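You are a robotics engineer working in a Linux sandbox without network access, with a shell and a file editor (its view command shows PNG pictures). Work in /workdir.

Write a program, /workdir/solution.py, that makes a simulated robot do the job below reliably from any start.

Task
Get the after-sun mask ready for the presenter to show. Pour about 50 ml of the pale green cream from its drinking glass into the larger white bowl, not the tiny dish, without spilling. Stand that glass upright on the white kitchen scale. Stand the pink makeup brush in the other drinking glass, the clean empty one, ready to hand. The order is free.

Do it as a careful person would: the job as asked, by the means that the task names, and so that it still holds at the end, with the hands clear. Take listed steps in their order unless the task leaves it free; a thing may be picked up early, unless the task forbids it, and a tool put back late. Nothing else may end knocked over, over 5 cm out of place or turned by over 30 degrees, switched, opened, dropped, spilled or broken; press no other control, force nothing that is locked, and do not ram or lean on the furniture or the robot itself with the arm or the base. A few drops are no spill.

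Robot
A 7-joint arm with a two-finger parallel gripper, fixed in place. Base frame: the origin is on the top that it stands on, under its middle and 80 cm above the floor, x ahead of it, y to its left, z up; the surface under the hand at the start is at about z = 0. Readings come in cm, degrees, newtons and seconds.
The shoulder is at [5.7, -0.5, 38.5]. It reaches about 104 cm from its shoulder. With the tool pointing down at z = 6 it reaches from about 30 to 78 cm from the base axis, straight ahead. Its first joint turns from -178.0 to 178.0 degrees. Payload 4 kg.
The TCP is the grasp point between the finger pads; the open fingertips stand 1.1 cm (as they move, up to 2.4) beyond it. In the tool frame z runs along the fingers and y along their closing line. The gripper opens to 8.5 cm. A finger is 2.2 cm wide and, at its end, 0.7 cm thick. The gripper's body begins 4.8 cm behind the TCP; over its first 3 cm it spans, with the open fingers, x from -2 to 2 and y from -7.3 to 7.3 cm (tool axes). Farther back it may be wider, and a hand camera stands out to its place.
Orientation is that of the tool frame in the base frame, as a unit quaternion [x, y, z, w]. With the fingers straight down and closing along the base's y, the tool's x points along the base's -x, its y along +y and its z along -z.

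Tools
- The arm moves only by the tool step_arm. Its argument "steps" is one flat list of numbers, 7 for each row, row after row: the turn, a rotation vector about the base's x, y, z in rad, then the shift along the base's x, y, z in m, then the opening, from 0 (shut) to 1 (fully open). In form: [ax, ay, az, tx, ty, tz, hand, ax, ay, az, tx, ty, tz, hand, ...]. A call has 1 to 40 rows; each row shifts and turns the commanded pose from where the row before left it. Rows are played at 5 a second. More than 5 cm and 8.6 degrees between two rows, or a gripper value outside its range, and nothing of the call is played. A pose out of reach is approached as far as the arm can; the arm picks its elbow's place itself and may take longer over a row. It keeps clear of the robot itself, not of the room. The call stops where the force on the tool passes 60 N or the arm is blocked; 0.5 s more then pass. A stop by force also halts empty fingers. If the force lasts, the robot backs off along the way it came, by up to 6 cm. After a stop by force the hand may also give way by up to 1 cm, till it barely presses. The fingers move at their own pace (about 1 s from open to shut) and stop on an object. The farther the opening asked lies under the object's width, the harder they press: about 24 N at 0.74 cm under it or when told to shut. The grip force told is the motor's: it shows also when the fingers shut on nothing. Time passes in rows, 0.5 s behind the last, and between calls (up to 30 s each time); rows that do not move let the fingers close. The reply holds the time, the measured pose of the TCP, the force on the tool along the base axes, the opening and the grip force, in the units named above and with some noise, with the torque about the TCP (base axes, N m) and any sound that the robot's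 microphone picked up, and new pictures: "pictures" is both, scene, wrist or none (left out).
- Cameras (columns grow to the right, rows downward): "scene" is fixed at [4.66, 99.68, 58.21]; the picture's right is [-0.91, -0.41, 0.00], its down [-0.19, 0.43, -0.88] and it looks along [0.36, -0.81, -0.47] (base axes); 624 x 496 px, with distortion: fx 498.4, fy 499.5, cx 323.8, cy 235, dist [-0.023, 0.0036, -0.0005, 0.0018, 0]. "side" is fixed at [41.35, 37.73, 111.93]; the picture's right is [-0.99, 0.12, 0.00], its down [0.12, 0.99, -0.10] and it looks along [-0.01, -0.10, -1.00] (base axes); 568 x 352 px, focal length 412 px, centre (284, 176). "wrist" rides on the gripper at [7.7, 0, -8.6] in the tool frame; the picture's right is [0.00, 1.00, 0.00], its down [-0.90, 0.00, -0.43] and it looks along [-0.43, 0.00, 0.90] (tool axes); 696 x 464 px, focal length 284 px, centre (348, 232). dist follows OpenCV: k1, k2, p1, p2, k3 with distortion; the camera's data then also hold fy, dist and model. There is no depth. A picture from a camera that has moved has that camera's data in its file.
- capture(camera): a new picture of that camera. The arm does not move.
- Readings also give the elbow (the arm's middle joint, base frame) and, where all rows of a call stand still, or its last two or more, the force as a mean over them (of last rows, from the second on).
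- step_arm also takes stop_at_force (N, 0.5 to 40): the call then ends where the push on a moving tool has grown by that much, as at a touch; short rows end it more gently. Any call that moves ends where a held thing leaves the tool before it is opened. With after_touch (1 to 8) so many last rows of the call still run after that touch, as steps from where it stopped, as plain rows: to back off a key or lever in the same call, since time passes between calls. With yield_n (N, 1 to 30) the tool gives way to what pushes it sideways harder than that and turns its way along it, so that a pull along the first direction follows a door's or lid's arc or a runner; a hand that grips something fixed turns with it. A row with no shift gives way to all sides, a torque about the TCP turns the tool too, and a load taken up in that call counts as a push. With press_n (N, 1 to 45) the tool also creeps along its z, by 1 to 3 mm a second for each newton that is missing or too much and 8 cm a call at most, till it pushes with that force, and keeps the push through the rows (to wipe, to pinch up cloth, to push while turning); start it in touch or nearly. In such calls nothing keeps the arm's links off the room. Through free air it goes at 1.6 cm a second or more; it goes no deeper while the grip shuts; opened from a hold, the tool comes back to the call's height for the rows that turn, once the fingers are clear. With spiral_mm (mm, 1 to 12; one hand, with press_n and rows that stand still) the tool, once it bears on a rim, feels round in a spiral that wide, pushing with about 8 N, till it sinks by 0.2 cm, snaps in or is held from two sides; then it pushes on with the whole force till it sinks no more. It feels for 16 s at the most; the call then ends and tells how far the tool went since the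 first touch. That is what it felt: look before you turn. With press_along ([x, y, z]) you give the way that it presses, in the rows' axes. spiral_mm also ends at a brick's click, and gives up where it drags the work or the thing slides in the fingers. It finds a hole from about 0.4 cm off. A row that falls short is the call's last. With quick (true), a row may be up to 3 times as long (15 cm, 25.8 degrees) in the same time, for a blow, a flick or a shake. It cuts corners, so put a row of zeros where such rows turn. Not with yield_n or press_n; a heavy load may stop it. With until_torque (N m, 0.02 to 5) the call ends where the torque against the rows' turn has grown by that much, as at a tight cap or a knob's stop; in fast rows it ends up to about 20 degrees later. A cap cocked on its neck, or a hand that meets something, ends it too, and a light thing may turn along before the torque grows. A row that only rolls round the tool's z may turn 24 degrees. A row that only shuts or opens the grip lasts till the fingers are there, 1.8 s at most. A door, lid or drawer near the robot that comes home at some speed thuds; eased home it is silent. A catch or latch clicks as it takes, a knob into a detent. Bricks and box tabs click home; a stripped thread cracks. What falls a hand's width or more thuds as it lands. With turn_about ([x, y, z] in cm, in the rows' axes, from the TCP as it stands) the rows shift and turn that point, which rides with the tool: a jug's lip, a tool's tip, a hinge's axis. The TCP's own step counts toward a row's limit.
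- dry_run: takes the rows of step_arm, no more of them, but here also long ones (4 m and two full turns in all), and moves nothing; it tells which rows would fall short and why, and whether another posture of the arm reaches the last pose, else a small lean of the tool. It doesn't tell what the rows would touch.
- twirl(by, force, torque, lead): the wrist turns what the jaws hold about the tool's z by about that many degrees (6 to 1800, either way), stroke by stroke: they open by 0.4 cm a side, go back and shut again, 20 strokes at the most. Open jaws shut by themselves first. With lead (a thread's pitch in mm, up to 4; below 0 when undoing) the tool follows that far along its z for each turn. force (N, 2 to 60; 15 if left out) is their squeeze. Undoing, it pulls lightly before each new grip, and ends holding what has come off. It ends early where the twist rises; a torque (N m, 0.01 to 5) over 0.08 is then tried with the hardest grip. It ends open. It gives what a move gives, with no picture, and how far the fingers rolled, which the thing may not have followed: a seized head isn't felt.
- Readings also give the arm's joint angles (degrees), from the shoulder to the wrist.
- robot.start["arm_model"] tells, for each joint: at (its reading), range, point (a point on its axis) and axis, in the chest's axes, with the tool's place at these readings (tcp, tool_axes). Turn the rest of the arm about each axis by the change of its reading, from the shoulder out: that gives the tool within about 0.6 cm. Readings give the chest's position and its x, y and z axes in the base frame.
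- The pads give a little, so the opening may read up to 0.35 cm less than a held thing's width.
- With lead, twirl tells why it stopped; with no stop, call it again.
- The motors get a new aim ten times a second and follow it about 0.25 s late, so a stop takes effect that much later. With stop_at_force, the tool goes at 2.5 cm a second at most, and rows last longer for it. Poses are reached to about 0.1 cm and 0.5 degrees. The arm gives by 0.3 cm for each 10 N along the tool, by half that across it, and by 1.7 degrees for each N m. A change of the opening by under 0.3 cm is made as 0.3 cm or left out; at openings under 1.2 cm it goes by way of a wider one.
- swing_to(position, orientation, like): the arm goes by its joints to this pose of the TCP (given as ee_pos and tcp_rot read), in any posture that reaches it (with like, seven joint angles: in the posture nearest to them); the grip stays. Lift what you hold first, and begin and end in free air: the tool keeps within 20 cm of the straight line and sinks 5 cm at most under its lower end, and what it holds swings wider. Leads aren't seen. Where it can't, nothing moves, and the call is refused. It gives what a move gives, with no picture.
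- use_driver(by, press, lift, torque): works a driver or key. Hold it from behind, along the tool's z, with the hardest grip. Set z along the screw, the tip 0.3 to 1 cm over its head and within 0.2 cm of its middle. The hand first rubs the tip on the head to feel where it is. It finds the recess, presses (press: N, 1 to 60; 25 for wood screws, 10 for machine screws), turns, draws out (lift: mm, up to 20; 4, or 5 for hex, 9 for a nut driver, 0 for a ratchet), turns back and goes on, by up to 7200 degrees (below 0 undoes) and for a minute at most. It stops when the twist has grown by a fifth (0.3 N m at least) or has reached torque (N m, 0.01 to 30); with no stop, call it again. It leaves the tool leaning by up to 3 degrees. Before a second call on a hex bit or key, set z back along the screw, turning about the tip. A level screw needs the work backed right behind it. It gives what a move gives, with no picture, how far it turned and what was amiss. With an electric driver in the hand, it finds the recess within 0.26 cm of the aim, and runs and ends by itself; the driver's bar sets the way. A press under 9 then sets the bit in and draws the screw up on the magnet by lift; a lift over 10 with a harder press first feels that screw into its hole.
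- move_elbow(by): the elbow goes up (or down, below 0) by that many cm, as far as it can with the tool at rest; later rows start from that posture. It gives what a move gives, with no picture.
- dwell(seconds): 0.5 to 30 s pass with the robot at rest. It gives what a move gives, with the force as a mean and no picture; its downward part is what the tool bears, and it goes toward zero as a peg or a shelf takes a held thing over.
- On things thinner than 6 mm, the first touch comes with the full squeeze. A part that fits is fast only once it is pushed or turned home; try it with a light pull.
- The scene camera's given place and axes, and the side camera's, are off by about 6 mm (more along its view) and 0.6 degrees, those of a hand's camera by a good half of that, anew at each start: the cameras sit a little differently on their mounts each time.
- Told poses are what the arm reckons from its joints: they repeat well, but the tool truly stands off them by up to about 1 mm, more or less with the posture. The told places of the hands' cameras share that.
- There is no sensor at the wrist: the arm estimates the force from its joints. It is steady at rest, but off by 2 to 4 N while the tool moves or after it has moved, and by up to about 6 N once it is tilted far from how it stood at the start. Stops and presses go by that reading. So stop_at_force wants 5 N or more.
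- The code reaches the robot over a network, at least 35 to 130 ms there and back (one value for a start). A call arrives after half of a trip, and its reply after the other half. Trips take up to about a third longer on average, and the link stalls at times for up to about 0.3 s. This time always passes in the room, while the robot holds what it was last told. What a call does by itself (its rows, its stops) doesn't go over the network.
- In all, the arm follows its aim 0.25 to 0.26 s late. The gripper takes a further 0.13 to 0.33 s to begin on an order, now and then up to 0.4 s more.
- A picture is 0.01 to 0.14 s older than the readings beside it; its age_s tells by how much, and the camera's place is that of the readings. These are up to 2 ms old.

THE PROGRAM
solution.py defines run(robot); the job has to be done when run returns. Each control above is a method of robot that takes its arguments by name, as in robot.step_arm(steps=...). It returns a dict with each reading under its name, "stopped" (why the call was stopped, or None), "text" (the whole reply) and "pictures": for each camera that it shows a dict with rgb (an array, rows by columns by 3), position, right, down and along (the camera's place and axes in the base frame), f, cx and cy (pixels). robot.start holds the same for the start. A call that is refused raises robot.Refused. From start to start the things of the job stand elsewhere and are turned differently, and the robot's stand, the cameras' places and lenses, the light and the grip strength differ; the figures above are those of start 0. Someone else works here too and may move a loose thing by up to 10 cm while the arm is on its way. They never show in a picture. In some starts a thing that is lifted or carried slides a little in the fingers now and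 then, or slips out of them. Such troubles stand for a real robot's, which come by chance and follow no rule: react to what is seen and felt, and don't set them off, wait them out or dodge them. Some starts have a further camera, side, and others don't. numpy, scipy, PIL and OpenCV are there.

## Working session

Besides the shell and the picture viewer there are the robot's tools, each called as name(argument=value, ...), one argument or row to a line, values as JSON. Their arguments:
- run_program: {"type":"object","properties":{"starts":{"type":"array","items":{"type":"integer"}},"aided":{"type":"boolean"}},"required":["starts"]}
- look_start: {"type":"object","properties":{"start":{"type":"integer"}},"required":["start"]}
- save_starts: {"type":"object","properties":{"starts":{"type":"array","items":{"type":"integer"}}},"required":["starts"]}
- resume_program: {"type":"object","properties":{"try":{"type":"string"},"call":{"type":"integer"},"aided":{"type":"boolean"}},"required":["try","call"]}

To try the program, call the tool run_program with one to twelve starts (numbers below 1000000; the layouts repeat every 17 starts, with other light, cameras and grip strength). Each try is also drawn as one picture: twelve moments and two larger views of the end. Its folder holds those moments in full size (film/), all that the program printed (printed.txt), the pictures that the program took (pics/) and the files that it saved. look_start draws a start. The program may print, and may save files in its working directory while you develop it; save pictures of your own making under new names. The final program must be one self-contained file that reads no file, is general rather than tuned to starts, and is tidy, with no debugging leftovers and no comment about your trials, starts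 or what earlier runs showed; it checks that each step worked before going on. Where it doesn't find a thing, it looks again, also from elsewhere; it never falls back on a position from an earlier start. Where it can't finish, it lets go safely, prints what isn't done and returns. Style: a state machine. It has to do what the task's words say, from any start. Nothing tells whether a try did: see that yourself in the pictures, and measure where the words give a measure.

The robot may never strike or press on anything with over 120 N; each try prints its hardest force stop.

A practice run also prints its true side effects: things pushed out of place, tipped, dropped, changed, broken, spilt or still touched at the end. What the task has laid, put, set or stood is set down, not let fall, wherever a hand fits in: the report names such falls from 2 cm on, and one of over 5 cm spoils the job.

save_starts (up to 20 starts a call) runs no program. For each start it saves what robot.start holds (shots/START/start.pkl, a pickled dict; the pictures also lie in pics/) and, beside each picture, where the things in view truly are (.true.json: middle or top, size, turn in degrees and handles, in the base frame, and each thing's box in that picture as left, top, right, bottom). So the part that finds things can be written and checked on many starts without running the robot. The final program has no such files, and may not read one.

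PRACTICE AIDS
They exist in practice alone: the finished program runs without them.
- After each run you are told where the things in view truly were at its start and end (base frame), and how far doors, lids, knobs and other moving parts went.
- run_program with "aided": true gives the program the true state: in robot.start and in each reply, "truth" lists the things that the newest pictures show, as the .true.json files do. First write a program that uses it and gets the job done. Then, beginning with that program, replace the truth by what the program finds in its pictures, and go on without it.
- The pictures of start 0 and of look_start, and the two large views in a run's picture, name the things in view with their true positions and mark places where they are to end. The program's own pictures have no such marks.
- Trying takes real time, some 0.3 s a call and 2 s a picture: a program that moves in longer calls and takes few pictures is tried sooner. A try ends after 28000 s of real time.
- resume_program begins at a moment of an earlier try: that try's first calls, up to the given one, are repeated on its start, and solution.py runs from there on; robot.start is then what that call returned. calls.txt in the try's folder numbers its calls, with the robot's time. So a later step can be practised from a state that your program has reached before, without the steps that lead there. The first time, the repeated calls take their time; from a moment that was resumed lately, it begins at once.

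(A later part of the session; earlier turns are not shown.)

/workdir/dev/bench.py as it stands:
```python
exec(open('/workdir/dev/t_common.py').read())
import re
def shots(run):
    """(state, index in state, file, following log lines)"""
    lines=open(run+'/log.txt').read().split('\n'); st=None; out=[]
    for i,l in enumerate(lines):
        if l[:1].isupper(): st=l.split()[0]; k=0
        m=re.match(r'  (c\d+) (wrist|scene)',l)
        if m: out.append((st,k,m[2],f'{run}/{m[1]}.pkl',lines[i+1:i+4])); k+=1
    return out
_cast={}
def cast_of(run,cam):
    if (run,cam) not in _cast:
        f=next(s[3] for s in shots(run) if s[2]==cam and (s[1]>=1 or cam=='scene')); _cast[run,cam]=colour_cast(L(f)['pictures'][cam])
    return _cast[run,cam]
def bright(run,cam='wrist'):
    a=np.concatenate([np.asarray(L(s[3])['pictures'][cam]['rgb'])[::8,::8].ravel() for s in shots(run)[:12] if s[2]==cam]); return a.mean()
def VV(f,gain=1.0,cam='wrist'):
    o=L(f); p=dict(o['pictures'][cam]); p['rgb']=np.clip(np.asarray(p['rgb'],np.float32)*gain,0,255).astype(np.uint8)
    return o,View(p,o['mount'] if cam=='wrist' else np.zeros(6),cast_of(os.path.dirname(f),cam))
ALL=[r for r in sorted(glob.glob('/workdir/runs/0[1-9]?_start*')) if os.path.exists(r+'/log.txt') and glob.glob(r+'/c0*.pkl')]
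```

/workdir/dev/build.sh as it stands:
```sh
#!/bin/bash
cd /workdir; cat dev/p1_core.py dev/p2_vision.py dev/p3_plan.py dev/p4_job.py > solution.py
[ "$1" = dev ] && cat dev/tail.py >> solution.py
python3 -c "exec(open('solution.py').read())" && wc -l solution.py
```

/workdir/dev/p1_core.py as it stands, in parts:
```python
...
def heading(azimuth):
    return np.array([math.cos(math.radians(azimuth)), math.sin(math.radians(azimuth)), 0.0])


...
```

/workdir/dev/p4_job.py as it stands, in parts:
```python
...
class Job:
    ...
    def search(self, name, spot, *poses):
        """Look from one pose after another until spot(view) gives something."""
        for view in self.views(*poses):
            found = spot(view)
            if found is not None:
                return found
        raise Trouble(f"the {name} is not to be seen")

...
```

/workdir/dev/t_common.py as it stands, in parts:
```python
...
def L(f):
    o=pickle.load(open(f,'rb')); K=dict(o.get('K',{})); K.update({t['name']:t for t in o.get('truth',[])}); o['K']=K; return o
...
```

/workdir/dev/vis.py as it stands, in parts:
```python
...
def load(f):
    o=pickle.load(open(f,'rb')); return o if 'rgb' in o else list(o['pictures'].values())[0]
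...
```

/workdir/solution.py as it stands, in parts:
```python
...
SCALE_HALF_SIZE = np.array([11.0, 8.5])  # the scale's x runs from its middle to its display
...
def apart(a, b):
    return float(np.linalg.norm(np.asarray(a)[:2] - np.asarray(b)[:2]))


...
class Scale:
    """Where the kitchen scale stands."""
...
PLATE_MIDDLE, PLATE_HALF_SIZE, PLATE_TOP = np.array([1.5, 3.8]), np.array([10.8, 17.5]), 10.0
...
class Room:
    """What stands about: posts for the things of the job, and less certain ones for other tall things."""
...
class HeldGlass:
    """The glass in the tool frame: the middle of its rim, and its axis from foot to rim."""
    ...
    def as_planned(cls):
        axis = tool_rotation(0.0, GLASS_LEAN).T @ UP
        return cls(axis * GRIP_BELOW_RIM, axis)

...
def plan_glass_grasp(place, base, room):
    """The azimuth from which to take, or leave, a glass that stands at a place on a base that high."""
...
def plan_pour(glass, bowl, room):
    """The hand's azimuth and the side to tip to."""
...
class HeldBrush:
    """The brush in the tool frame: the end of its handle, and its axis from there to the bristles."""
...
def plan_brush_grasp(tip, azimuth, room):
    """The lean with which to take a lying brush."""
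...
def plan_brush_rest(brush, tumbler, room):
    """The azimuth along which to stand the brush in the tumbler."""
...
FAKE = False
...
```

run_program(
  starts=[105,111,112,113,114,115,116,117,118,119,120,121],
)

```text
start 105: the program ran to its end; ended at 298 s after 120 calls; force stops 0; side effects: none; picture: runs/017_start105/film.png
truly, at the start (base frame, cm): glass of mask cream middle [34.6, 13.2, 4.6], turned -4.0 degrees; mixing bowl middle [40.9, 43.0, 3.4], turned -116.0 degrees; kitchen scale pan top [63.8, 59.2, 1.8], turned -135.0 degrees; makeup brush middle [63.8, 32.8, 1.6], turned 142.0 degrees; tumbler middle [77.0, 46.6, 4.6], turned 148.0 degrees
truly, at the end (base frame, cm): glass of mask cream middle [63.7, 59.4, 6.4], turned -17.0 degrees; mixing bowl middle [40.9, 43.0, 3.4], turned -116.0 degrees; kitchen scale pan top [63.8, 59.2, 1.8], turned -135.0 degrees; makeup brush middle [78.2, 47.9, 8.7], turned 53.0 degrees; tumbler middle [77.0, 46.6, 4.6], turned 148.0 degrees; kitchen scale tare button middle [52.6, 62.7, 1.9], slid to -0.0 (shut 0.0, open 0.2); kitchen scale middle [62.6, 60.5, 0.9], turned -135.0 degrees; after sun lotion pump bottle pump middle [81.3, 62.9, 19.8], slid to -0.0 (shut 0.0, open 1.3); after sun lotion pump bottle middle [80.6, 62.2, 8.9], turned -135.0 degrees; pink rugby ball middle [78.6, 23.7, 5.2], turned -132.0 degrees
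truly, parts that move: kitchen scale tare button slides from 0 (shut) to 2 (open) mm: -0 at the start, -0 to -0 on the way, -0 at the end; after sun lotion pump bottle pump slides from 0 (shut) to 13 (open) mm: -0 at the start, -0 to -0 on the way, -0 at the end; body mask box lid turns from 0 (shut) to 170 (open) degrees: -0 at the start, -0 to -0 on the way, -0 at the end; touchpad slides from 0 (shut) to 1 (open) mm: -0 at the start, -0 to -0 on the way, -0 at the end; ctrl key slides from 0 (shut) to 1 (open) mm: -0 at the start, -0 to -0 on the way, -0 at the end; alt key slides from 0 (shut) to 1 (open) mm: -0 at the start, -0 to -0 on the way, -0 at the end; space key slides from 0 (shut) to 1 (open) mm: -0 at the start, -0 to -0 on the way, -0 at the end; fn key slides from 0 (shut) to 1 (open) mm: -0 at the start, -0 to -0 on the way, -0 at the end
TAKE_GLASS: stopped in row 10: the held thing left the tool; the commanded pose is now the measured one
The scale read [350, 304] g, so 46 ml are poured.

start 111: the program ran to its end; ended at 242 s after 96 calls; force stops 0; side effects: none; picture: runs/017_start111/film.png
truly, at the start (base frame, cm): glass of mask cream middle [50.8, 31.2, 4.6], turned -55.0 degrees; mixing bowl middle [31.6, 17.7, 3.4], turned 123.0 degrees; kitchen scale pan top [60.3, 55.6, 1.8], turned -135.0 degrees; makeup brush middle [39.7, 43.3, 1.6], turned -7.0 degrees; tumbler middle [68.2, 32.4, 4.6], turned -122.0 degrees; pink rugby ball middle [75.1, 20.2, 5.2], turned -132.0 degrees; red badminton racket middle [64.6, 0.0, 1.0], turned -131.0 degrees
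truly, at the end (base frame, cm): glass of mask cream middle [60.5, 55.8, 6.4], turned -79.0 degrees; mixing bowl middle [31.6, 17.7, 3.4], turned 123.0 degrees; kitchen scale pan top [60.3, 55.6, 1.8], turned -135.0 degrees; makeup brush middle [69.9, 32.3, 8.7], turned -4.0 degrees; tumbler middle [68.2, 32.4, 4.6], turned -122.0 degrees; kitchen scale tare button middle [49.1, 59.1, 1.9], slid to -0.0 (shut 0.0, open 0.2); kitchen scale middle [59.0, 56.9, 0.9], turned -135.0 degrees; after sun lotion pump bottle pump middle [77.8, 59.4, 19.8], slid to -0.0 (shut 0.0, open 1.3); after sun lotion pump bottle middle [77.1, 58.7, 8.9], turned -135.0 degrees; pink rugby ball middle [75.1, 20.2, 5.2], turned -132.0 degrees
truly, parts that move: kitchen scale tare button slides from 0 (shut) to 2 (open) mm: -0 at the start, -0 to -0 on the way, -0 at the end; after sun lotion pump bottle pump slides from 0 (shut) to 13 (open) mm: -0 at the start, -0 to -0 on the way, -0 at the end; touchpad slides from 0 (shut) to 1 (open) mm: -0 at the start, -0 to -0 on the way, -0 at the end; ctrl key slides from 0 (shut) to 1 (open) mm: -0 at the start, -0 to -0 on the way, -0 at the end; fn key slides from 0 (shut) to 1 (open) mm: -0 at the start, -0 to -0 on the way, -0 at the end; alt key slides from 0 (shut) to 1 (open) mm: -0 at the start, -0 to -0 on the way, -0 at the end; space key slides from 0 (shut) to 1 (open) mm: -0 at the start, -0 to -0 on the way, -0 at the end; letter x key slides from 0 (shut) to 1 (open) mm: -0 at the start, -0 to -0 on the way, -0 at the end
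The scale read [353, 300] g, so 53 ml are poured.

start 112: the program ran to its end; ended at 249 s after 102 calls; force stops 0; side effects: none; picture: runs/017_start112/film.png
truly, at the start (base frame, cm): glass of mask cream middle [37.3, 12.5, 4.6], turned -133.0 degrees; mixing bowl middle [30.8, 28.9, 3.4], turned -74.0 degrees; kitchen scale pan top [56.8, 52.1, 1.8], turned -135.0 degrees; makeup brush middle [49.3, 42.9, 1.6], turned 133.0 degrees; tumbler middle [60.2, 27.5, 4.6], turned -120.0 degrees; red badminton racket middle [61.1, -3.5, 1.0], turned -131.0 degrees; blue badminton racket middle [45.6, -12.5, 1.5], turned 65.0 degrees; pink rugby ball middle [71.5, 16.7, 5.2], turned -132.0 degrees; face mask sachet middle [33.4, -18.9, 0.2]
truly, at the end (base frame, cm): glass of mask cream middle [56.8, 52.3, 6.4], turned -141.0 degrees; mixing bowl middle [30.8, 28.9, 3.4], turned -74.0 degrees; kitchen scale pan top [56.8, 52.1, 1.8], turned -135.0 degrees; makeup brush middle [62.0, 27.5, 8.6], turned 12.0 degrees; tumbler middle [60.2, 27.5, 4.6], turned -120.0 degrees; kitchen scale tare button middle [45.5, 55.6, 1.9], slid to -0.0 (shut 0.0, open 0.2); kitchen scale middle [55.5, 53.4, 0.9], turned -135.0 degrees; after sun lotion pump bottle pump middle [74.2, 55.9, 19.8], slid to -0.0 (shut 0.0, open 1.3); after sun lotion pump bottle middle [73.5, 55.2, 8.9], turned -135.0 degrees; pink rugby ball middle [71.5, 16.7, 5.2], turned -132.0 degrees
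truly, parts that move: kitchen scale tare button slides from 0 (shut) to 2 (open) mm: -0 at the start, -0 to -0 on the way, -0 at the end; after sun lotion pump bottle pump slides from 0 (shut) to 13 (open) mm: -0 at the start, -0 to -0 on the way, -0 at the end; body mask box lid turns from 0 (shut) to 170 (open) degrees: -0 at the start, -0 to -0 on the way, -0 at the end; touchpad slides from 0 (shut) to 1 (open) mm: -0 at the start, -0 to -0 on the way, -0 at the end; ctrl key slides from 0 (shut) to 1 (open) mm: -0 at the start, -0 to -0 on the way, -0 at the end; alt key slides from 0 (shut) to 1 (open) mm: -0 at the start, -0 to -0 on the way, -0 at the end; space key slides from 0 (shut) to 1 (open) mm: -0 at the start, -0 to -0 on the way, -0 at the end; fn key slides from 0 (shut) to 1 (open) mm: -0 at the start, -0 to -0 on the way, -0 at the end
The scale read [342, 291] g, so 51 ml are poured.

start 113: the program ran to its end; ended at 305 s after 132 calls; force stops 0; side effects: none; picture: runs/017_start113/film.png
truly, at the start (base frame, cm): glass of mask cream middle [31.0, 38.6, 4.6], turned 97.0 degrees; mixing bowl middle [25.7, 17.6, 3.4], turned 158.0 degrees; kitchen scale pan top [53.2, 55.7, 1.8], turned -135.0 degrees; makeup brush middle [40.3, 48.2, 1.6], turned -61.0 degrees; tumbler middle [55.9, 27.9, 4.6], turned 152.0 degrees; kitchen scale tare button middle [42.0, 59.1, 1.9], slid to -0.0 (shut 0.0, open 0.2)
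truly, at the end (base frame, cm): glass of mask cream middle [53.2, 55.4, 6.4], turned 53.0 degrees; mixing bowl middle [25.7, 17.6, 3.4], turned 158.0 degrees; kitchen scale pan top [53.2, 55.7, 1.8], turned -135.0 degrees; makeup brush middle [57.1, 29.1, 8.7], turned 46.0 degrees; tumbler middle [55.9, 27.9, 4.6], turned 152.0 degrees; kitchen scale tare button middle [42.0, 59.1, 1.9], slid to -0.0 (shut 0.0, open 0.2); kitchen scale middle [52.0, 56.9, 0.9], turned -135.0 degrees; after sun lotion pump bottle pump middle [70.7, 59.4, 19.8], slid to -0.0 (shut 0.0, open 1.3); after sun lotion pump bottle middle [70.0, 58.7, 8.9], turned -135.0 degrees; pink rugby ball middle [68.0, 20.2, 5.2], turned -132.0 degrees
truly, parts that move: kitchen scale tare button slides from 0 (shut) to 2 (open) mm: -0 at the start, -0 to -0 on the way, -0 at the end; after sun lotion pump bottle pump slides from 0 (shut) to 13 (open) mm: -0 at the start, -0 to -0 on the way, -0 at the end; touchpad slides from 0 (shut) to 1 (open) mm: -0 at the start, -0 to -0 on the way, -0 at the end; ctrl key slides from 0 (shut) to 1 (open) mm: -0 at the start, -0 to -0 on the way, -0 at the end; fn key slides from 0 (shut) to 1 (open) mm: -0 at the start, -0 to -0 on the way, -0 at the end; space key slides from 0 (shut) to 1 (open) mm: -0 at the start, -0 to -0 on the way, -0 at the end; alt key slides from 0 (shut) to 1 (open) mm: -0 at the start, -0 to -0 on the way, -0 at the end; menu key slides from 0 (shut) to 1 (open) mm: -0 at the start, -0 to -0 on the way, -0 at the end
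The glass slid in the fingers and is taken anew.
STAND_BRUSH: the clean glass doesn't show under the brush
The scale read [355, 304] g, so 51 ml are poured.

start 114: the program ran to its end; ended at 319 s after 137 calls; force stops 0; side effects: none; picture: runs/017_start114/film.png
truly, at the start (base frame, cm): glass of mask cream middle [35.6, 15.1, 4.6], turned 131.0 degrees; mixing bowl middle [23.7, 27.5, 3.4], turned -139.0 degrees; kitchen scale pan top [53.2, 48.6, 1.8], turned -135.0 degrees; makeup brush middle [49.5, 33.1, 1.6], turned -39.0 degrees; tumbler middle [68.1, 32.5, 4.6], turned -87.0 degrees
truly, at the end (base frame, cm): glass of mask cream middle [53.4, 48.7, 6.4], turned 102.0 degrees; mixing bowl middle [23.7, 27.5, 3.4], turned -139.0 degrees; kitchen scale pan top [53.2, 48.6, 1.8], turned -135.0 degrees; makeup brush middle [69.8, 32.1, 8.7], turned -3.0 degrees; tumbler middle [68.1, 32.5, 4.6], turned -87.0 degrees; after sun lotion pump bottle pump middle [70.7, 52.3, 19.8], slid to -0.0 (shut 0.0, open 1.3); kitchen scale tare button middle [42.0, 52.1, 1.9], slid to -0.0 (shut 0.0, open 0.2); kitchen scale middle [52.0, 49.9, 0.9], turned -135.0 degrees; after sun lotion pump bottle middle [70.0, 51.6, 8.9], turned -135.0 degrees; pink rugby ball middle [68.0, 13.1, 5.2], turned -132.0 degrees
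truly, parts that move: after sun lotion pump bottle pump slides from 0 (shut) to 13 (open) mm: -0 at the start, -0 to -0 on the way, -0 at the end; kitchen scale tare button slides from 0 (shut) to 2 (open) mm: -0 at the start, -0 to -0 on the way, -0 at the end; touchpad slides from 0 (shut) to 1 (open) mm: -0 at the start, -0 to -0 on the way, -0 at the end; ctrl key slides from 0 (shut) to 1 (open) mm: -0 at the start, -0 to -0 on the way, -0 at the end; fn key slides from 0 (shut) to 1 (open) mm: -0 at the start, -0 to -0 on the way, -0 at the end; alt key slides from 0 (shut) to 1 (open) mm: -0 at the start, -0 to -0 on the way, -0 at the end; shift key slides from 0 (shut) to 1 (open) mm: -0 at the start, -0 to -0 on the way, -0 at the end; letter z key slides from 0 (shut) to 1 (open) mm: -0 at the start, -0 to -0 on the way, -0 at the end
The glass slid in the fingers and is taken anew.
TAKE_BRUSH: the brush isn't where it was
The scale read [343, 295] g, so 48 ml are poured.

start 115: the program ran to its end; ended at 294 s after 116 calls; force stops 0; side effects: none; picture: runs/017_start115/film.png
truly, at the start (base frame, cm): glass of mask cream middle [39.2, 13.8, 4.6], turned -138.0 degrees; mixing bowl middle [30.0, 25.8, 3.4], turned -47.0 degrees; kitchen scale pan top [56.8, 52.1, 1.8], turned -135.0 degrees; makeup brush middle [44.5, 39.5, 1.6], turned 136.0 degrees; tumbler middle [75.2, 40.2, 4.6], turned 42.0 degrees
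truly, at the end (base frame, cm): glass of mask cream middle [56.8, 52.2, 6.4], turned -158.0 degrees; mixing bowl middle [30.0, 25.8, 3.4], turned -47.0 degrees; kitchen scale pan top [56.8, 52.1, 1.8], turned -135.0 degrees; makeup brush middle [76.1, 41.7, 8.7], turned 51.0 degrees; tumbler middle [75.2, 40.2, 4.6], turned 42.0 degrees; kitchen scale tare button middle [45.5, 55.6, 1.9], slid to -0.0 (shut 0.0, open 0.2); kitchen scale middle [55.5, 53.4, 0.9], turned -135.0 degrees; after sun lotion pump bottle pump middle [74.2, 55.9, 19.8], slid to -0.0 (shut 0.0, open 1.3); after sun lotion pump bottle middle [73.5, 55.2, 8.9], turned -135.0 degrees; pink rugby ball middle [71.5, 16.7, 5.2], turned -132.0 degrees
truly, parts that move: kitchen scale tare button slides from 0 (shut) to 2 (open) mm: -0 at the start, -0 to -0 on the way, -0 at the end; after sun lotion pump bottle pump slides from 0 (shut) to 13 (open) mm: -0 at the start, -0 to -0 on the way, -0 at the end; body mask box lid turns from 0 (shut) to 170 (open) degrees: -0 at the start, -0 to -0 on the way, -0 at the end; touchpad slides from 0 (shut) to 1 (open) mm: -0 at the start, -0 to -0 on the way, -0 at the end; ctrl key slides from 0 (shut) to 1 (open) mm: -0 at the start, -0 to -0 on the way, -0 at the end; fn key slides from 0 (shut) to 1 (open) mm: -0 at the start, -0 to -0 on the way, -0 at the end; alt key slides from 0 (shut) to 1 (open) mm: -0 at the start, -0 to -0 on the way, -0 at the end; shift key slides from 0 (shut) to 1 (open) mm: -0 at the start, -0 to -0 on the way, -0 at the end
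TAKE_BRUSH: the brush isn't where it was
The scale read [342, 292] g, so 50 ml are poured.

start 116: the program ran to its end; ended at 250 s after 102 calls; force stops 0; side effects: none; picture: runs/017_start116/film.png
truly, at the start (base frame, cm): glass of mask cream middle [30.0, 17.1, 4.6], turned -139.0 degrees; mixing bowl middle [33.9, 33.9, 3.4], turned -135.0 degrees; kitchen scale pan top [56.8, 52.1, 1.8], turned -135.0 degrees; makeup brush middle [52.8, 33.0, 1.6], turned 126.0 degrees; tumbler middle [67.5, 39.2, 4.6], turned -86.0 degrees; kitchen scale tare button middle [45.5, 55.6, 1.9], slid to -0.0 (shut 0.0, open 0.2); kitchen scale middle [55.5, 53.4, 0.9], turned -135.0 degrees; after sun lotion pump bottle pump middle [74.2, 55.9, 19.8], slid to -0.0 (shut 0.0, open 1.3)
truly, at the end (base frame, cm): glass of mask cream middle [57.3, 52.4, 6.4], turned 180.0 degrees; mixing bowl middle [33.9, 33.9, 3.4], turned -135.0 degrees; kitchen scale pan top [56.8, 52.1, 1.8], turned -135.0 degrees; makeup brush middle [68.7, 40.6, 8.7], turned 55.0 degrees; tumbler middle [67.5, 39.2, 4.6], turned -86.0 degrees; kitchen scale tare button middle [45.5, 55.6, 1.9], slid to -0.0 (shut 0.0, open 0.2); kitchen scale middle [55.5, 53.4, 0.9], turned -135.0 degrees; after sun lotion pump bottle pump middle [74.2, 55.9, 19.8], slid to -0.0 (shut 0.0, open 1.3); after sun lotion pump bottle middle [73.5, 55.2, 8.9], turned -135.0 degrees; pink rugby ball middle [71.5, 16.7, 5.2], turned -132.0 degrees
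truly, parts that move: kitchen scale tare button slides from 0 (shut) to 2 (open) mm: -0 at the start, -0 to -0 on the way, -0 at the end; after sun lotion pump bottle pump slides from 0 (shut) to 13 (open) mm: -0 at the start, -0 to -0 on the way, -0 at the end; touchpad slides from 0 (shut) to 1 (open) mm: -0 at the start, -0 to -0 on the way, -0 at the end; fn key slides from 0 (shut) to 1 (open) mm: -0 at the start, -0 to -0 on the way, -0 at the end; ctrl key slides from 0 (shut) to 1 (open) mm: -0 at the start, -0 to -0 on the way, -0 at the end; alt key slides from 0 (shut) to 1 (open) mm: -0 at the start, -0 to -0 on the way, -0 at the end; shift key slides from 0 (shut) to 1 (open) mm: -0 at the start, -0 to -0 on the way, -0 at the end
The scale read [349, 300] g, so 49 ml are poured.

start 117: the program ran to its end; ended at 298 s after 123 calls; force stops 0; side effects: none; picture: runs/017_start117/film.png
truly, at the start (base frame, cm): glass of mask cream middle [40.5, 18.6, 4.6], turned 103.0 degrees; mixing bowl middle [37.2, 39.3, 3.4], turned 33.0 degrees; kitchen scale pan top [60.3, 55.7, 1.8], turned -135.0 degrees; makeup brush middle [58.5, 33.7, 1.6], turned 132.0 degrees; tumbler middle [75.8, 42.3, 4.6], turned 117.0 degrees; red badminton racket middle [64.6, 0.0, 1.0], turned -131.0 degrees; blue badminton racket middle [49.2, -9.0, 1.5], turned 65.0 degrees; pink rugby ball middle [75.1, 20.2, 5.2], turned -132.0 degrees; body mask box lid middle [44.4, -33.9, 20.5], turned to -0.0 degrees (shut 0.0, open 170.0); face mask sachet middle [36.9, -15.4, 0.2]
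truly, at the end (base frame, cm): glass of mask cream middle [60.3, 55.7, 6.4], turned 86.0 degrees; mixing bowl middle [37.2, 39.3, 3.4], turned 33.0 degrees; kitchen scale pan top [60.3, 55.7, 1.8], turned -135.0 degrees; makeup brush middle [76.9, 43.6, 8.7], turned 51.0 degrees; tumbler middle [75.8, 42.3, 4.6], turned 117.0 degrees; kitchen scale tare button middle [49.1, 59.1, 1.9], slid to -0.0 (shut 0.0, open 0.2); kitchen scale middle [59.0, 56.9, 0.9], turned -135.0 degrees; after sun lotion pump bottle pump middle [77.8, 59.4, 19.8], slid to -0.0 (shut 0.0, open 1.3); after sun lotion pump bottle middle [77.1, 58.7, 8.9], turned -135.0 degrees; pink rugby ball middle [75.1, 20.2, 5.2], turned -132.0 degrees
truly, parts that move: body mask box lid turns from 0 (shut) to 170 (open) degrees: -0 at the start, -0 to -0 on the way, -0 at the end; kitchen scale tare button slides from 0 (shut) to 2 (open) mm: -0 at the start, -0 to -0 on the way, -0 at the end; after sun lotion pump bottle pump slides from 0 (shut) to 13 (open) mm: -0 at the start, -0 to -0 on the way, -0 at the end; touchpad slides from 0 (shut) to 1 (open) mm: -0 at the start, -0 to -0 on the way, -0 at the end; alt key slides from 0 (shut) to 1 (open) mm: -0 at the start, -0 to -0 on the way, -0 at the end; fn key slides from 0 (shut) to 1 (open) mm: -0 at the start, -0 to -0 on the way, -0 at the end; space key slides from 0 (shut) to 1 (open) mm: -0 at the start, -0 to -0 on the way, -0 at the end; shift key slides from 0 (shut) to 1 (open) mm: -0 at the start, -0 to -0 on the way, -0 at the end
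The glass slid in the fingers and is taken anew.
The scale read [346, 295] g, so 51 ml are poured.

start 118: the program ran to its end; ended at 278 s after 104 calls; force stops 0; side effects: none; picture: runs/017_start118/film.png
truly, at the start (base frame, cm): glass of mask cream middle [31.7, 12.2, 4.6], turned -144.0 degrees; mixing bowl middle [39.7, 40.8, 3.4], turned -146.0 degrees; kitchen scale pan top [56.8, 52.1, 1.8], turned -135.0 degrees; makeup brush middle [55.8, 26.0, 1.6], turned 161.0 degrees; tumbler middle [63.1, 36.9, 4.6], turned -132.0 degrees
truly, at the end (base frame, cm): glass of mask cream middle [56.9, 52.4, 6.4], turned 99.0 degrees; mixing bowl middle [39.7, 40.8, 3.4], turned -146.0 degrees; kitchen scale pan top [56.8, 52.1, 1.8], turned -135.0 degrees; makeup brush middle [64.1, 38.3, 8.7], turned 53.0 degrees; tumbler middle [63.1, 36.9, 4.6], turned -132.0 degrees; kitchen scale tare button middle [45.5, 55.6, 1.9], slid to -0.0 (shut 0.0, open 0.2); kitchen scale middle [55.5, 53.4, 0.9], turned -135.0 degrees; after sun lotion pump bottle pump middle [74.2, 55.9, 19.8], slid to -0.0 (shut 0.0, open 1.3); after sun lotion pump bottle middle [73.5, 55.2, 8.9], turned -135.0 degrees; pink rugby ball middle [71.5, 16.7, 5.2], turned -132.0 degrees
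truly, parts that move: kitchen scale tare button slides from 0 (shut) to 2 (open) mm: -0 at the start, -0 to -0 on the way, -0 at the end; after sun lotion pump bottle pump slides from 0 (shut) to 13 (open) mm: -0 at the start, -0 to -0 on the way, -0 at the end; touchpad slides from 0 (shut) to 1 (open) mm: -0 at the start, -0 to -0 on the way, -0 at the end; space key slides from 0 (shut) to 1 (open) mm: -0 at the start, -0 to -0 on the way, -0 at the end; alt key slides from 0 (shut) to 1 (open) mm: -0 at the start, -0 to -0 on the way, -0 at the end; ctrl key slides from 0 (shut) to 1 (open) mm: -0 at the start, -0 to -0 on the way, -0 at the end; fn key slides from 0 (shut) to 1 (open) mm: -0 at the start, -0 to -0 on the way, -0 at the end; shift key slides from 0 (shut) to 1 (open) mm: -0 at the start, -0 to -0 on the way, -0 at the end
The scale read [345, 293] g, so 52 ml are poured.

start 119: the program ran to its end; ended at 258 s after 101 calls; force stops 0; side effects: none; picture: runs/017_start119/film.png
truly, at the start (base frame, cm): glass of mask cream middle [40.0, 35.4, 4.6], turned 102.0 degrees; mixing bowl middle [20.4, 25.4, 3.4], turned -145.0 degrees; kitchen scale pan top [56.8, 52.1, 1.8], turned -135.0 degrees; makeup brush middle [49.4, 41.4, 1.6], turned -45.0 degrees; tumbler middle [76.6, 39.5, 4.6], turned 104.0 degrees; red badminton racket middle [61.1, -3.5, 1.0], turned -131.0 degrees; blue badminton racket middle [45.6, -12.5, 1.5], turned 65.0 degrees; pink rugby ball middle [71.5, 16.7, 5.2], turned -132.0 degrees; yellow flying disc middle [65.3, -30.4, 8.1], turned -121.0 degrees; body mask box lid middle [40.9, -37.4, 20.5], turned to -0.0 degrees (shut 0.0, open 170.0)
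truly, at the end (base frame, cm): glass of mask cream middle [56.9, 52.6, 6.4], turned 71.0 degrees; mixing bowl middle [20.4, 25.4, 3.4], turned -145.0 degrees; kitchen scale pan top [56.8, 52.1, 1.8], turned -135.0 degrees; makeup brush middle [77.6, 40.9, 8.6], turned 52.0 degrees; tumbler middle [76.6, 39.5, 4.6], turned 104.0 degrees; kitchen scale tare button middle [45.5, 55.6, 1.9], slid to -0.0 (shut 0.0, open 0.2); kitchen scale middle [55.5, 53.4, 0.9], turned -135.0 degrees; after sun lotion pump bottle pump middle [74.2, 55.9, 19.8], slid to -0.0 (shut 0.0, open 1.3); after sun lotion pump bottle middle [73.5, 55.2, 8.9], turned -135.0 degrees; pink rugby ball middle [71.5, 16.7, 5.2], turned -132.0 degrees
truly, parts that move: body mask box lid turns from 0 (shut) to 170 (open) degrees: -0 at the start, -0 to -0 on the way, -0 at the end; kitchen scale tare button slides from 0 (shut) to 2 (open) mm: -0 at the start, -0 to -0 on the way, -0 at the end; after sun lotion pump bottle pump slides from 0 (shut) to 13 (open) mm: -0 at the start, -0 to -0 on the way, -0 at the end; shift key slides from 0 (shut) to 1 (open) mm: -0 at the start, -0 to -0 on the way, -0 at the end; laptop lid turns from 0 (shut) to 135 (open) degrees: 101.5 at the start, 101.5 to 101.5 on the way, 101.5 at the end; ctrl key slides from 0 (shut) to 1 (open) mm: -0 at the start, -0 to -0 on the way, -0 at the end; fn key slides from 0 (shut) to 1 (open) mm: -0 at the start, -0 to -0 on the way, -0 at the end; alt key slides from 0 (shut) to 1 (open) mm: -0 at the start, -0 to -0 on the way, -0 at the end
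The scale read [363, 313] g, so 50 ml are poured.

start 120: the program ran to its end; ended at 284 s after 120 calls; force stops 0; side effects: none; picture: runs/017_start120/film.png
truly, at the start (base frame, cm): glass of mask cream middle [32.6, 11.8, 4.6], turned -31.0 degrees; mixing bowl middle [20.4, 24.5, 3.4], turned -46.0 degrees; kitchen scale pan top [53.2, 48.6, 1.8], turned -135.0 degrees; makeup brush middle [40.9, 38.0, 1.6], turned 141.0 degrees; tumbler middle [51.5, 27.4, 4.6], turned 61.0 degrees; pink rugby ball middle [68.0, 13.1, 5.2], turned -132.0 degrees; after sun lotion pump bottle pump middle [70.7, 52.3, 19.8], slid to -0.0 (shut 0.0, open 1.3); kitchen scale middle [52.0, 49.9, 0.9], turned -135.0 degrees; kitchen scale tare button middle [42.0, 52.1, 1.9], slid to -0.0 (shut 0.0, open 0.2); after sun lotion pump bottle middle [70.0, 51.6, 8.9], turned -135.0 degrees
truly, at the end (base frame, cm): glass of mask cream middle [53.1, 49.1, 6.4], turned -72.0 degrees; mixing bowl middle [20.4, 24.5, 3.4], turned -46.0 degrees; kitchen scale pan top [53.2, 48.6, 1.8], turned -135.0 degrees; makeup brush middle [52.5, 28.8, 8.6], turned 63.0 degrees; tumbler middle [51.5, 27.4, 4.6], turned 61.0 degrees; after sun lotion pump bottle pump middle [70.7, 52.3, 19.8], slid to -0.0 (shut 0.0, open 1.3); kitchen scale tare button middle [42.0, 52.1, 1.9], slid to -0.0 (shut 0.0, open 0.2); kitchen scale middle [52.0, 49.9, 0.9], turned -135.0 degrees; after sun lotion pump bottle middle [70.0, 51.6, 8.9], turned -135.0 degrees; pink rugby ball middle [68.0, 13.1, 5.2], turned -132.0 degrees
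truly, parts that move: after sun lotion pump bottle pump slides from 0 (shut) to 13 (open) mm: -0 at the start, -0 to -0 on the way, -0 at the end; kitchen scale tare button slides from 0 (shut) to 2 (open) mm: -0 at the start, -0 to -0 on the way, -0 at the end; touchpad slides from 0 (shut) to 1 (open) mm: -0 at the start, -0 to -0 on the way, -0 at the end; fn key slides from 0 (shut) to 1 (open) mm: -0 at the start, -0 to -0 on the way, -0 at the end; alt key slides from 0 (shut) to 1 (open) mm: -0 at the start, -0 to -0 on the way, -0 at the end; ctrl key slides from 0 (shut) to 1 (open) mm: -0 at the start, -0 to -0 on the way, -0 at the end; space key slides from 0 (shut) to 1 (open) mm: -0 at the start, -0 to -0 on the way, -0 at the end
TAKE_GLASS: stopped in row 9: the held thing left the tool; the commanded pose is now the measured one
The scale read [341, 291] g, so 50 ml are poured.

start 121: the program ran to its end; ended at 257 s after 102 calls; force stops 0; side effects: none; picture: runs/017_start121/film.png
truly, at the start (base frame, cm): glass of mask cream middle [43.6, 20.9, 4.6], turned -61.0 degrees; mixing bowl middle [34.9, 38.8, 3.4], turned 131.0 degrees; kitchen scale pan top [60.3, 55.7, 1.8], turned -135.0 degrees; makeup brush middle [52.0, 45.5, 1.6], turned -52.0 degrees; tumbler middle [64.0, 34.4, 4.6], turned 88.0 degrees
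truly, at the end (base frame, cm): glass of mask cream middle [60.1, 55.4, 6.4], turned -105.0 degrees; mixing bowl middle [34.9, 38.8, 3.4], turned 131.0 degrees; kitchen scale pan top [60.3, 55.7, 1.8], turned -135.0 degrees; makeup brush middle [65.7, 34.2, 8.7], turned -10.0 degrees; tumbler middle [64.0, 34.4, 4.6], turned 88.0 degrees; kitchen scale tare button middle [49.1, 59.1, 1.9], slid to -0.0 (shut 0.0, open 0.2); kitchen scale middle [59.0, 56.9, 0.9], turned -135.0 degrees; after sun lotion pump bottle pump middle [77.8, 59.4, 19.8], slid to -0.0 (shut 0.0, open 1.3); after sun lotion pump bottle middle [77.1, 58.7, 8.9], turned -135.0 degrees; pink rugby ball middle [75.1, 20.2, 5.2], turned -132.0 degrees
truly, parts that move: kitchen scale tare button slides from 0 (shut) to 2 (open) mm: -0 at the start, -0 to -0 on the way, -0 at the end; after sun lotion pump bottle pump slides from 0 (shut) to 13 (open) mm: -0 at the start, -0 to -0 on the way, -0 at the end; touchpad slides from 0 (shut) to 1 (open) mm: -0 at the start, -0 to -0 on the way, -0 at the end; space key slides from 0 (shut) to 1 (open) mm: -0 at the start, -0 to -0 on the way, -0 at the end; menu key slides from 0 (shut) to 1 (open) mm: -0 at the start, -0 to -0 on the way, -0 at the end; letter n key slides from 0 (shut) to 1 (open) mm: -0 at the start, -0 to -0 on the way, -0 at the end; alt key slides from 0 (shut) to 1 (open) mm: -0 at the start, -0 to -0 on the way, -0 at the end; fn key slides from 0 (shut) to 1 (open) mm: -0 at the start, -0 to -0 on the way, -0 at the end
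The scale read [345, 296] g, so 49 ml are poured.
```

```bash
cd /workdir
cat > /tmp/t26.py <<'E'
exec(open('/workdir/dev/bench.py').read())
for r in ALL:
    if '/017' not in r and '/016' not in r: continue
    S=shots(r); out=[]
    for st,k,cam,f,nx in S:
        if st=='TAKE_GLASS' and k==4:
            o=L(f); m=re.search(r'rim \[ *([-\d.]+)',nx[0]); out.append(f"{m[1] if m else '?'}@{o['arm']['grip_force']:.0f}N")
        if st=='TAKE_GLASS' and k==3 and 'left the tool' in nx[0]: out.append('OUT')
    print(r[-8:],*out,end=' | ')
E
python3 /tmp/t26.py; echo; grep -n -B3 -A3 "left the tool" runs/017_start120/calls.txt | cut -c1-260; sed -n 40,50p runs/017_start120/calls.txt | cut -c1-200
```

```text
start100 2.95@34N 2.95@34N | start101 2.95@40N 2.95@40N | start102 2.95@20N 2.95@20N | start103 2.95@24N 2.95@24N | start104 2.8@42N 2.77@42N | start105 2.95@30N 0.27@31N 2.95@30N | start106 2.95@34N 2.95@31N | start107 2.95@21N 2.95@22N | start108 2.95@29N 2.95@29N 2.95@29N | start109 2.95@29N 2.95@30N | start110 2.95@25N OUT 2.95@25N | start506 2.95@35N 2.95@35N | start105 2.95@31N OUT 2.64@30N | start111 2.95@37N 2.95@34N | start112 2.95@28N 2.67@29N | start113 2.95@30N 1.01@29N 2.95@29N | start114 2.95@35N 0.96@34N 2.82@30N | start115 2.95@24N 2.69@23N | start116 2.95@43N 2.95@43N | start117 2.95@26N 0.52@26N 2.95@27N | start118 2.95@41N 2.95@41N | start119 2.95@37N 2.95@37N | start120 2.95@23N OUT 2.95@23N | start121 2.95@36N 2.95@36N | 
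40 104.3 s step_arm
41 104.4 s capture
42 107.0 s step_arm
43 107.0 s capture
44 109.4 s step_arm
45 111.6 s step_arm
46 113.2 s dwell
47 115.3 s step_arm
48 117.5 s step_arm
49 118.9 s step_arm
50 122.0 s swing_to
```

```bash
cd /workdir; dev/build.sh; python3 - <<'E'
import ast,re,collections
s=open('solution.py').read(); t=ast.parse(s)
names=set()
for n in ast.walk(t):
    if isinstance(n,(ast.FunctionDef,ast.ClassDef)): names.add(n.name)
for n in t.body:
    if isinstance(n,ast.Assign):
        for x in ast.walk(n.targets[0]):
            if isinstance(x,ast.Name): names.add(x.id)
for n in ast.walk(t):
    if isinstance(n,ast.Attribute) and isinstance(n.ctx,ast.Store): names.add(n.attr)
print('once:',[n for n in sorted(names) if len(re.findall(r'\b'+n+r'\b',s))<2])
print('long:',[i+1 for i,l in enumerate(s.split('\n')) if len(l)>120])
print(re.findall(r'.*(?:open\(|pickle|truth|FAKE|\blog\(f|trial|run 0|start \d|TODO|debug).*',s))
for i,l in enumerate(s.split('\n')):
    if '#' in l and not set(l)<=set('.+#') and '-----' not in l: print(i+1,l[l.index('#'):][:130])
E
python3 -m pyflakes solution.py 2>&1 | head -3; tail -5 solution.py
```

```text
1347 solution.py
once: ['find_glass', 'find_tumbler', 'give_up', 'inspect', 'stand_brush', 'stand_glass', 'survey', 'take_brush', 'take_glass', 'turn_onto', 'weigh']
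long: []
[]
14 # Lengths are in cm and angles in degrees. A pose is (position, rotation matrix).
198 # of the dark line that a glass's rim shows
199 # the scale's x runs from its middle to its display
202 # its magenta and warm in a picture without a colour cast
203 # bounds on magenta
208 # The upper outline of the hand and a held glass in the wrist picture, as slopes: across and down.
210 # somewhere below this, the dark palm hides a held brush
212 # The display's digits 0 to 9, ten columns each: '#' is ink and '+' is half ink.
551 #".index(mark) for mark in row] for row in DIGIT_SHAPES.split()], np.float32)
663 # the fingers' lean from straight down while they hold the glass upright
665 # the last stretch to a grasp, along the fingers
667 # where the cream leaves the rim: this far round from the side away from the hand
670 # from the handle's end to the middle of the ferrule
675 # Spheres (x, y, z, radius) in the tool frame that cover the hand behind the fingers, and its camera.
889 # a millilitre of the cream weighs about a gram
890 # grams: stiff cream doesn't start to flow for less
892 # The weight that the glass keeps after a tilt, as (grams, tilts): for cream that runs, and for cream that is stiff.
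932 # newtons at which a move stops: for an intended touch, and for an unintended one
933 # to any one state
934 # Views over the table: the camera's distance and bearing from the arm's axis, and the hand's turn from that.
942 # Each state is a method of Job that returns the next one. After trouble, the same state follows, or this one:
952 # where the fixed camera sees the scale, less where it is
python3.13: No module named pyflakes
        return State.END


def run(robot):
    Job(robot).run()
```

```bash
cd /workdir; python3 - <<'E'
import re
p='dev/p1_core.py'; s=open(p).read()
s=re.sub(r'def turn_onto\(a, b\):.*?\n\n\n','',s,flags=re.S,count=1); open(p,'w').write(s)
E
dev/build.sh; cat > /tmp/t27.py <<'E'
exec(open('/workdir/solution.py').read())
import json,glob,sys,collections
rng=np.random.default_rng(int(sys.argv[1])); fails=collections.Counter(); tot=collections.Counter(); ex=[]
for st in range(500+int(sys.argv[1]),517,2):
    K={}
    for f in glob.glob(f'/workdir/shots/{st}/pics/*.true.json'):
        t=json.load(open(f)); K.update({x['name']:x for x in (t if isinstance(t,list) else t['things'])})
    try: P={n:np.array(K[m].get('centre',K[m].get('top')),float) for n,m in dict(g='glass of mask cream',b='mixing bowl',s='kitchen scale pan',r='makeup brush',t='tumbler').items()}
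    except KeyError as e: print(st,e); continue
    sc=Scale(P['s']+1.8*heading(135),135)
    R=dict(g=4,b=7.5,t=4)
    def free(p,r,skip):
        loc=np.abs([(p-sc.middle)@heading(135),(p-sc.middle)@heading(225)])-SCALE_HALF_SIZE
        plate=np.abs(p[:2]-PLATE_MIDDLE)-PLATE_HALF_SIZE
        return all(apart(p,P[n])>r+R[n]+1.5 for n in R if n not in skip) and np.linalg.norm(np.maximum(loc,0))>r+1.5 and np.linalg.norm(np.maximum(plate,0))>r
    post=lambda p,n,base=0:(p[0],p[1],R[n],base+(6.8 if n=='b' else 9.2))
    for what in 'rgbt':
        n=0
        while n<12:
            p=P[what]+rng.uniform(4,10)*heading(rng.uniform(0,360)); az=rng.uniform(0,360)
            if what=='r':
                if not all(free(p+a*heading(az),r,'g') for a,r in ((-8,.5),(-4,.7),(0,1),(4,1.5),(7,2))): continue
            elif not free(p,R[what],what+('g' if what!='g' else '')): continue
            n+=1; tot[what]+=1
            try:
                if what=='r': plan_brush_grasp(p-8.65*heading(az),az,Room([post(P['b'],'b'),post(P['t'],'t'),post(P['s'],'g',1.8)],[]))
                if what=='g': plan_glass_grasp(p,0.0,Room([post(P['b'],'b'),post(P['t'],'t')],[]))
                if what=='b': plan_pour(HeldGlass.as_planned(),p,Room([post(p,'b'),post(P['t'],'t')],[]))
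                if what=='t': plan_brush_rest(HeldBrush([-10.2,0,3.5],[0.98,0,-0.17]),p,Room([post(P['b'],'b'),post(P['s'],'g',1.8)],[]))
            except Trouble: fails[what]+=1; ex.append((st,what,p[:2].round().tolist(),round(az)))
print(dict(tot),dict(fails),ex[:12])
E
python3 /tmp/t27.py 0 & python3 /tmp/t27.py 1; wait
```

```text
1342 solution.py
{'r': 96, 'g': 96, 'b': 96, 't': 96} {'r': 1} [(509, 'r', [60.0, 31.0], 164)]
{'r': 108, 'g': 108, 'b': 108, 't': 108} {} []
```

```bash
cd /workdir; cp solution.py dev/final_v1.py; md5sum solution.py
```

```text
df1ac0511aaf87076d8676d8dcd8379f  solution.py
```

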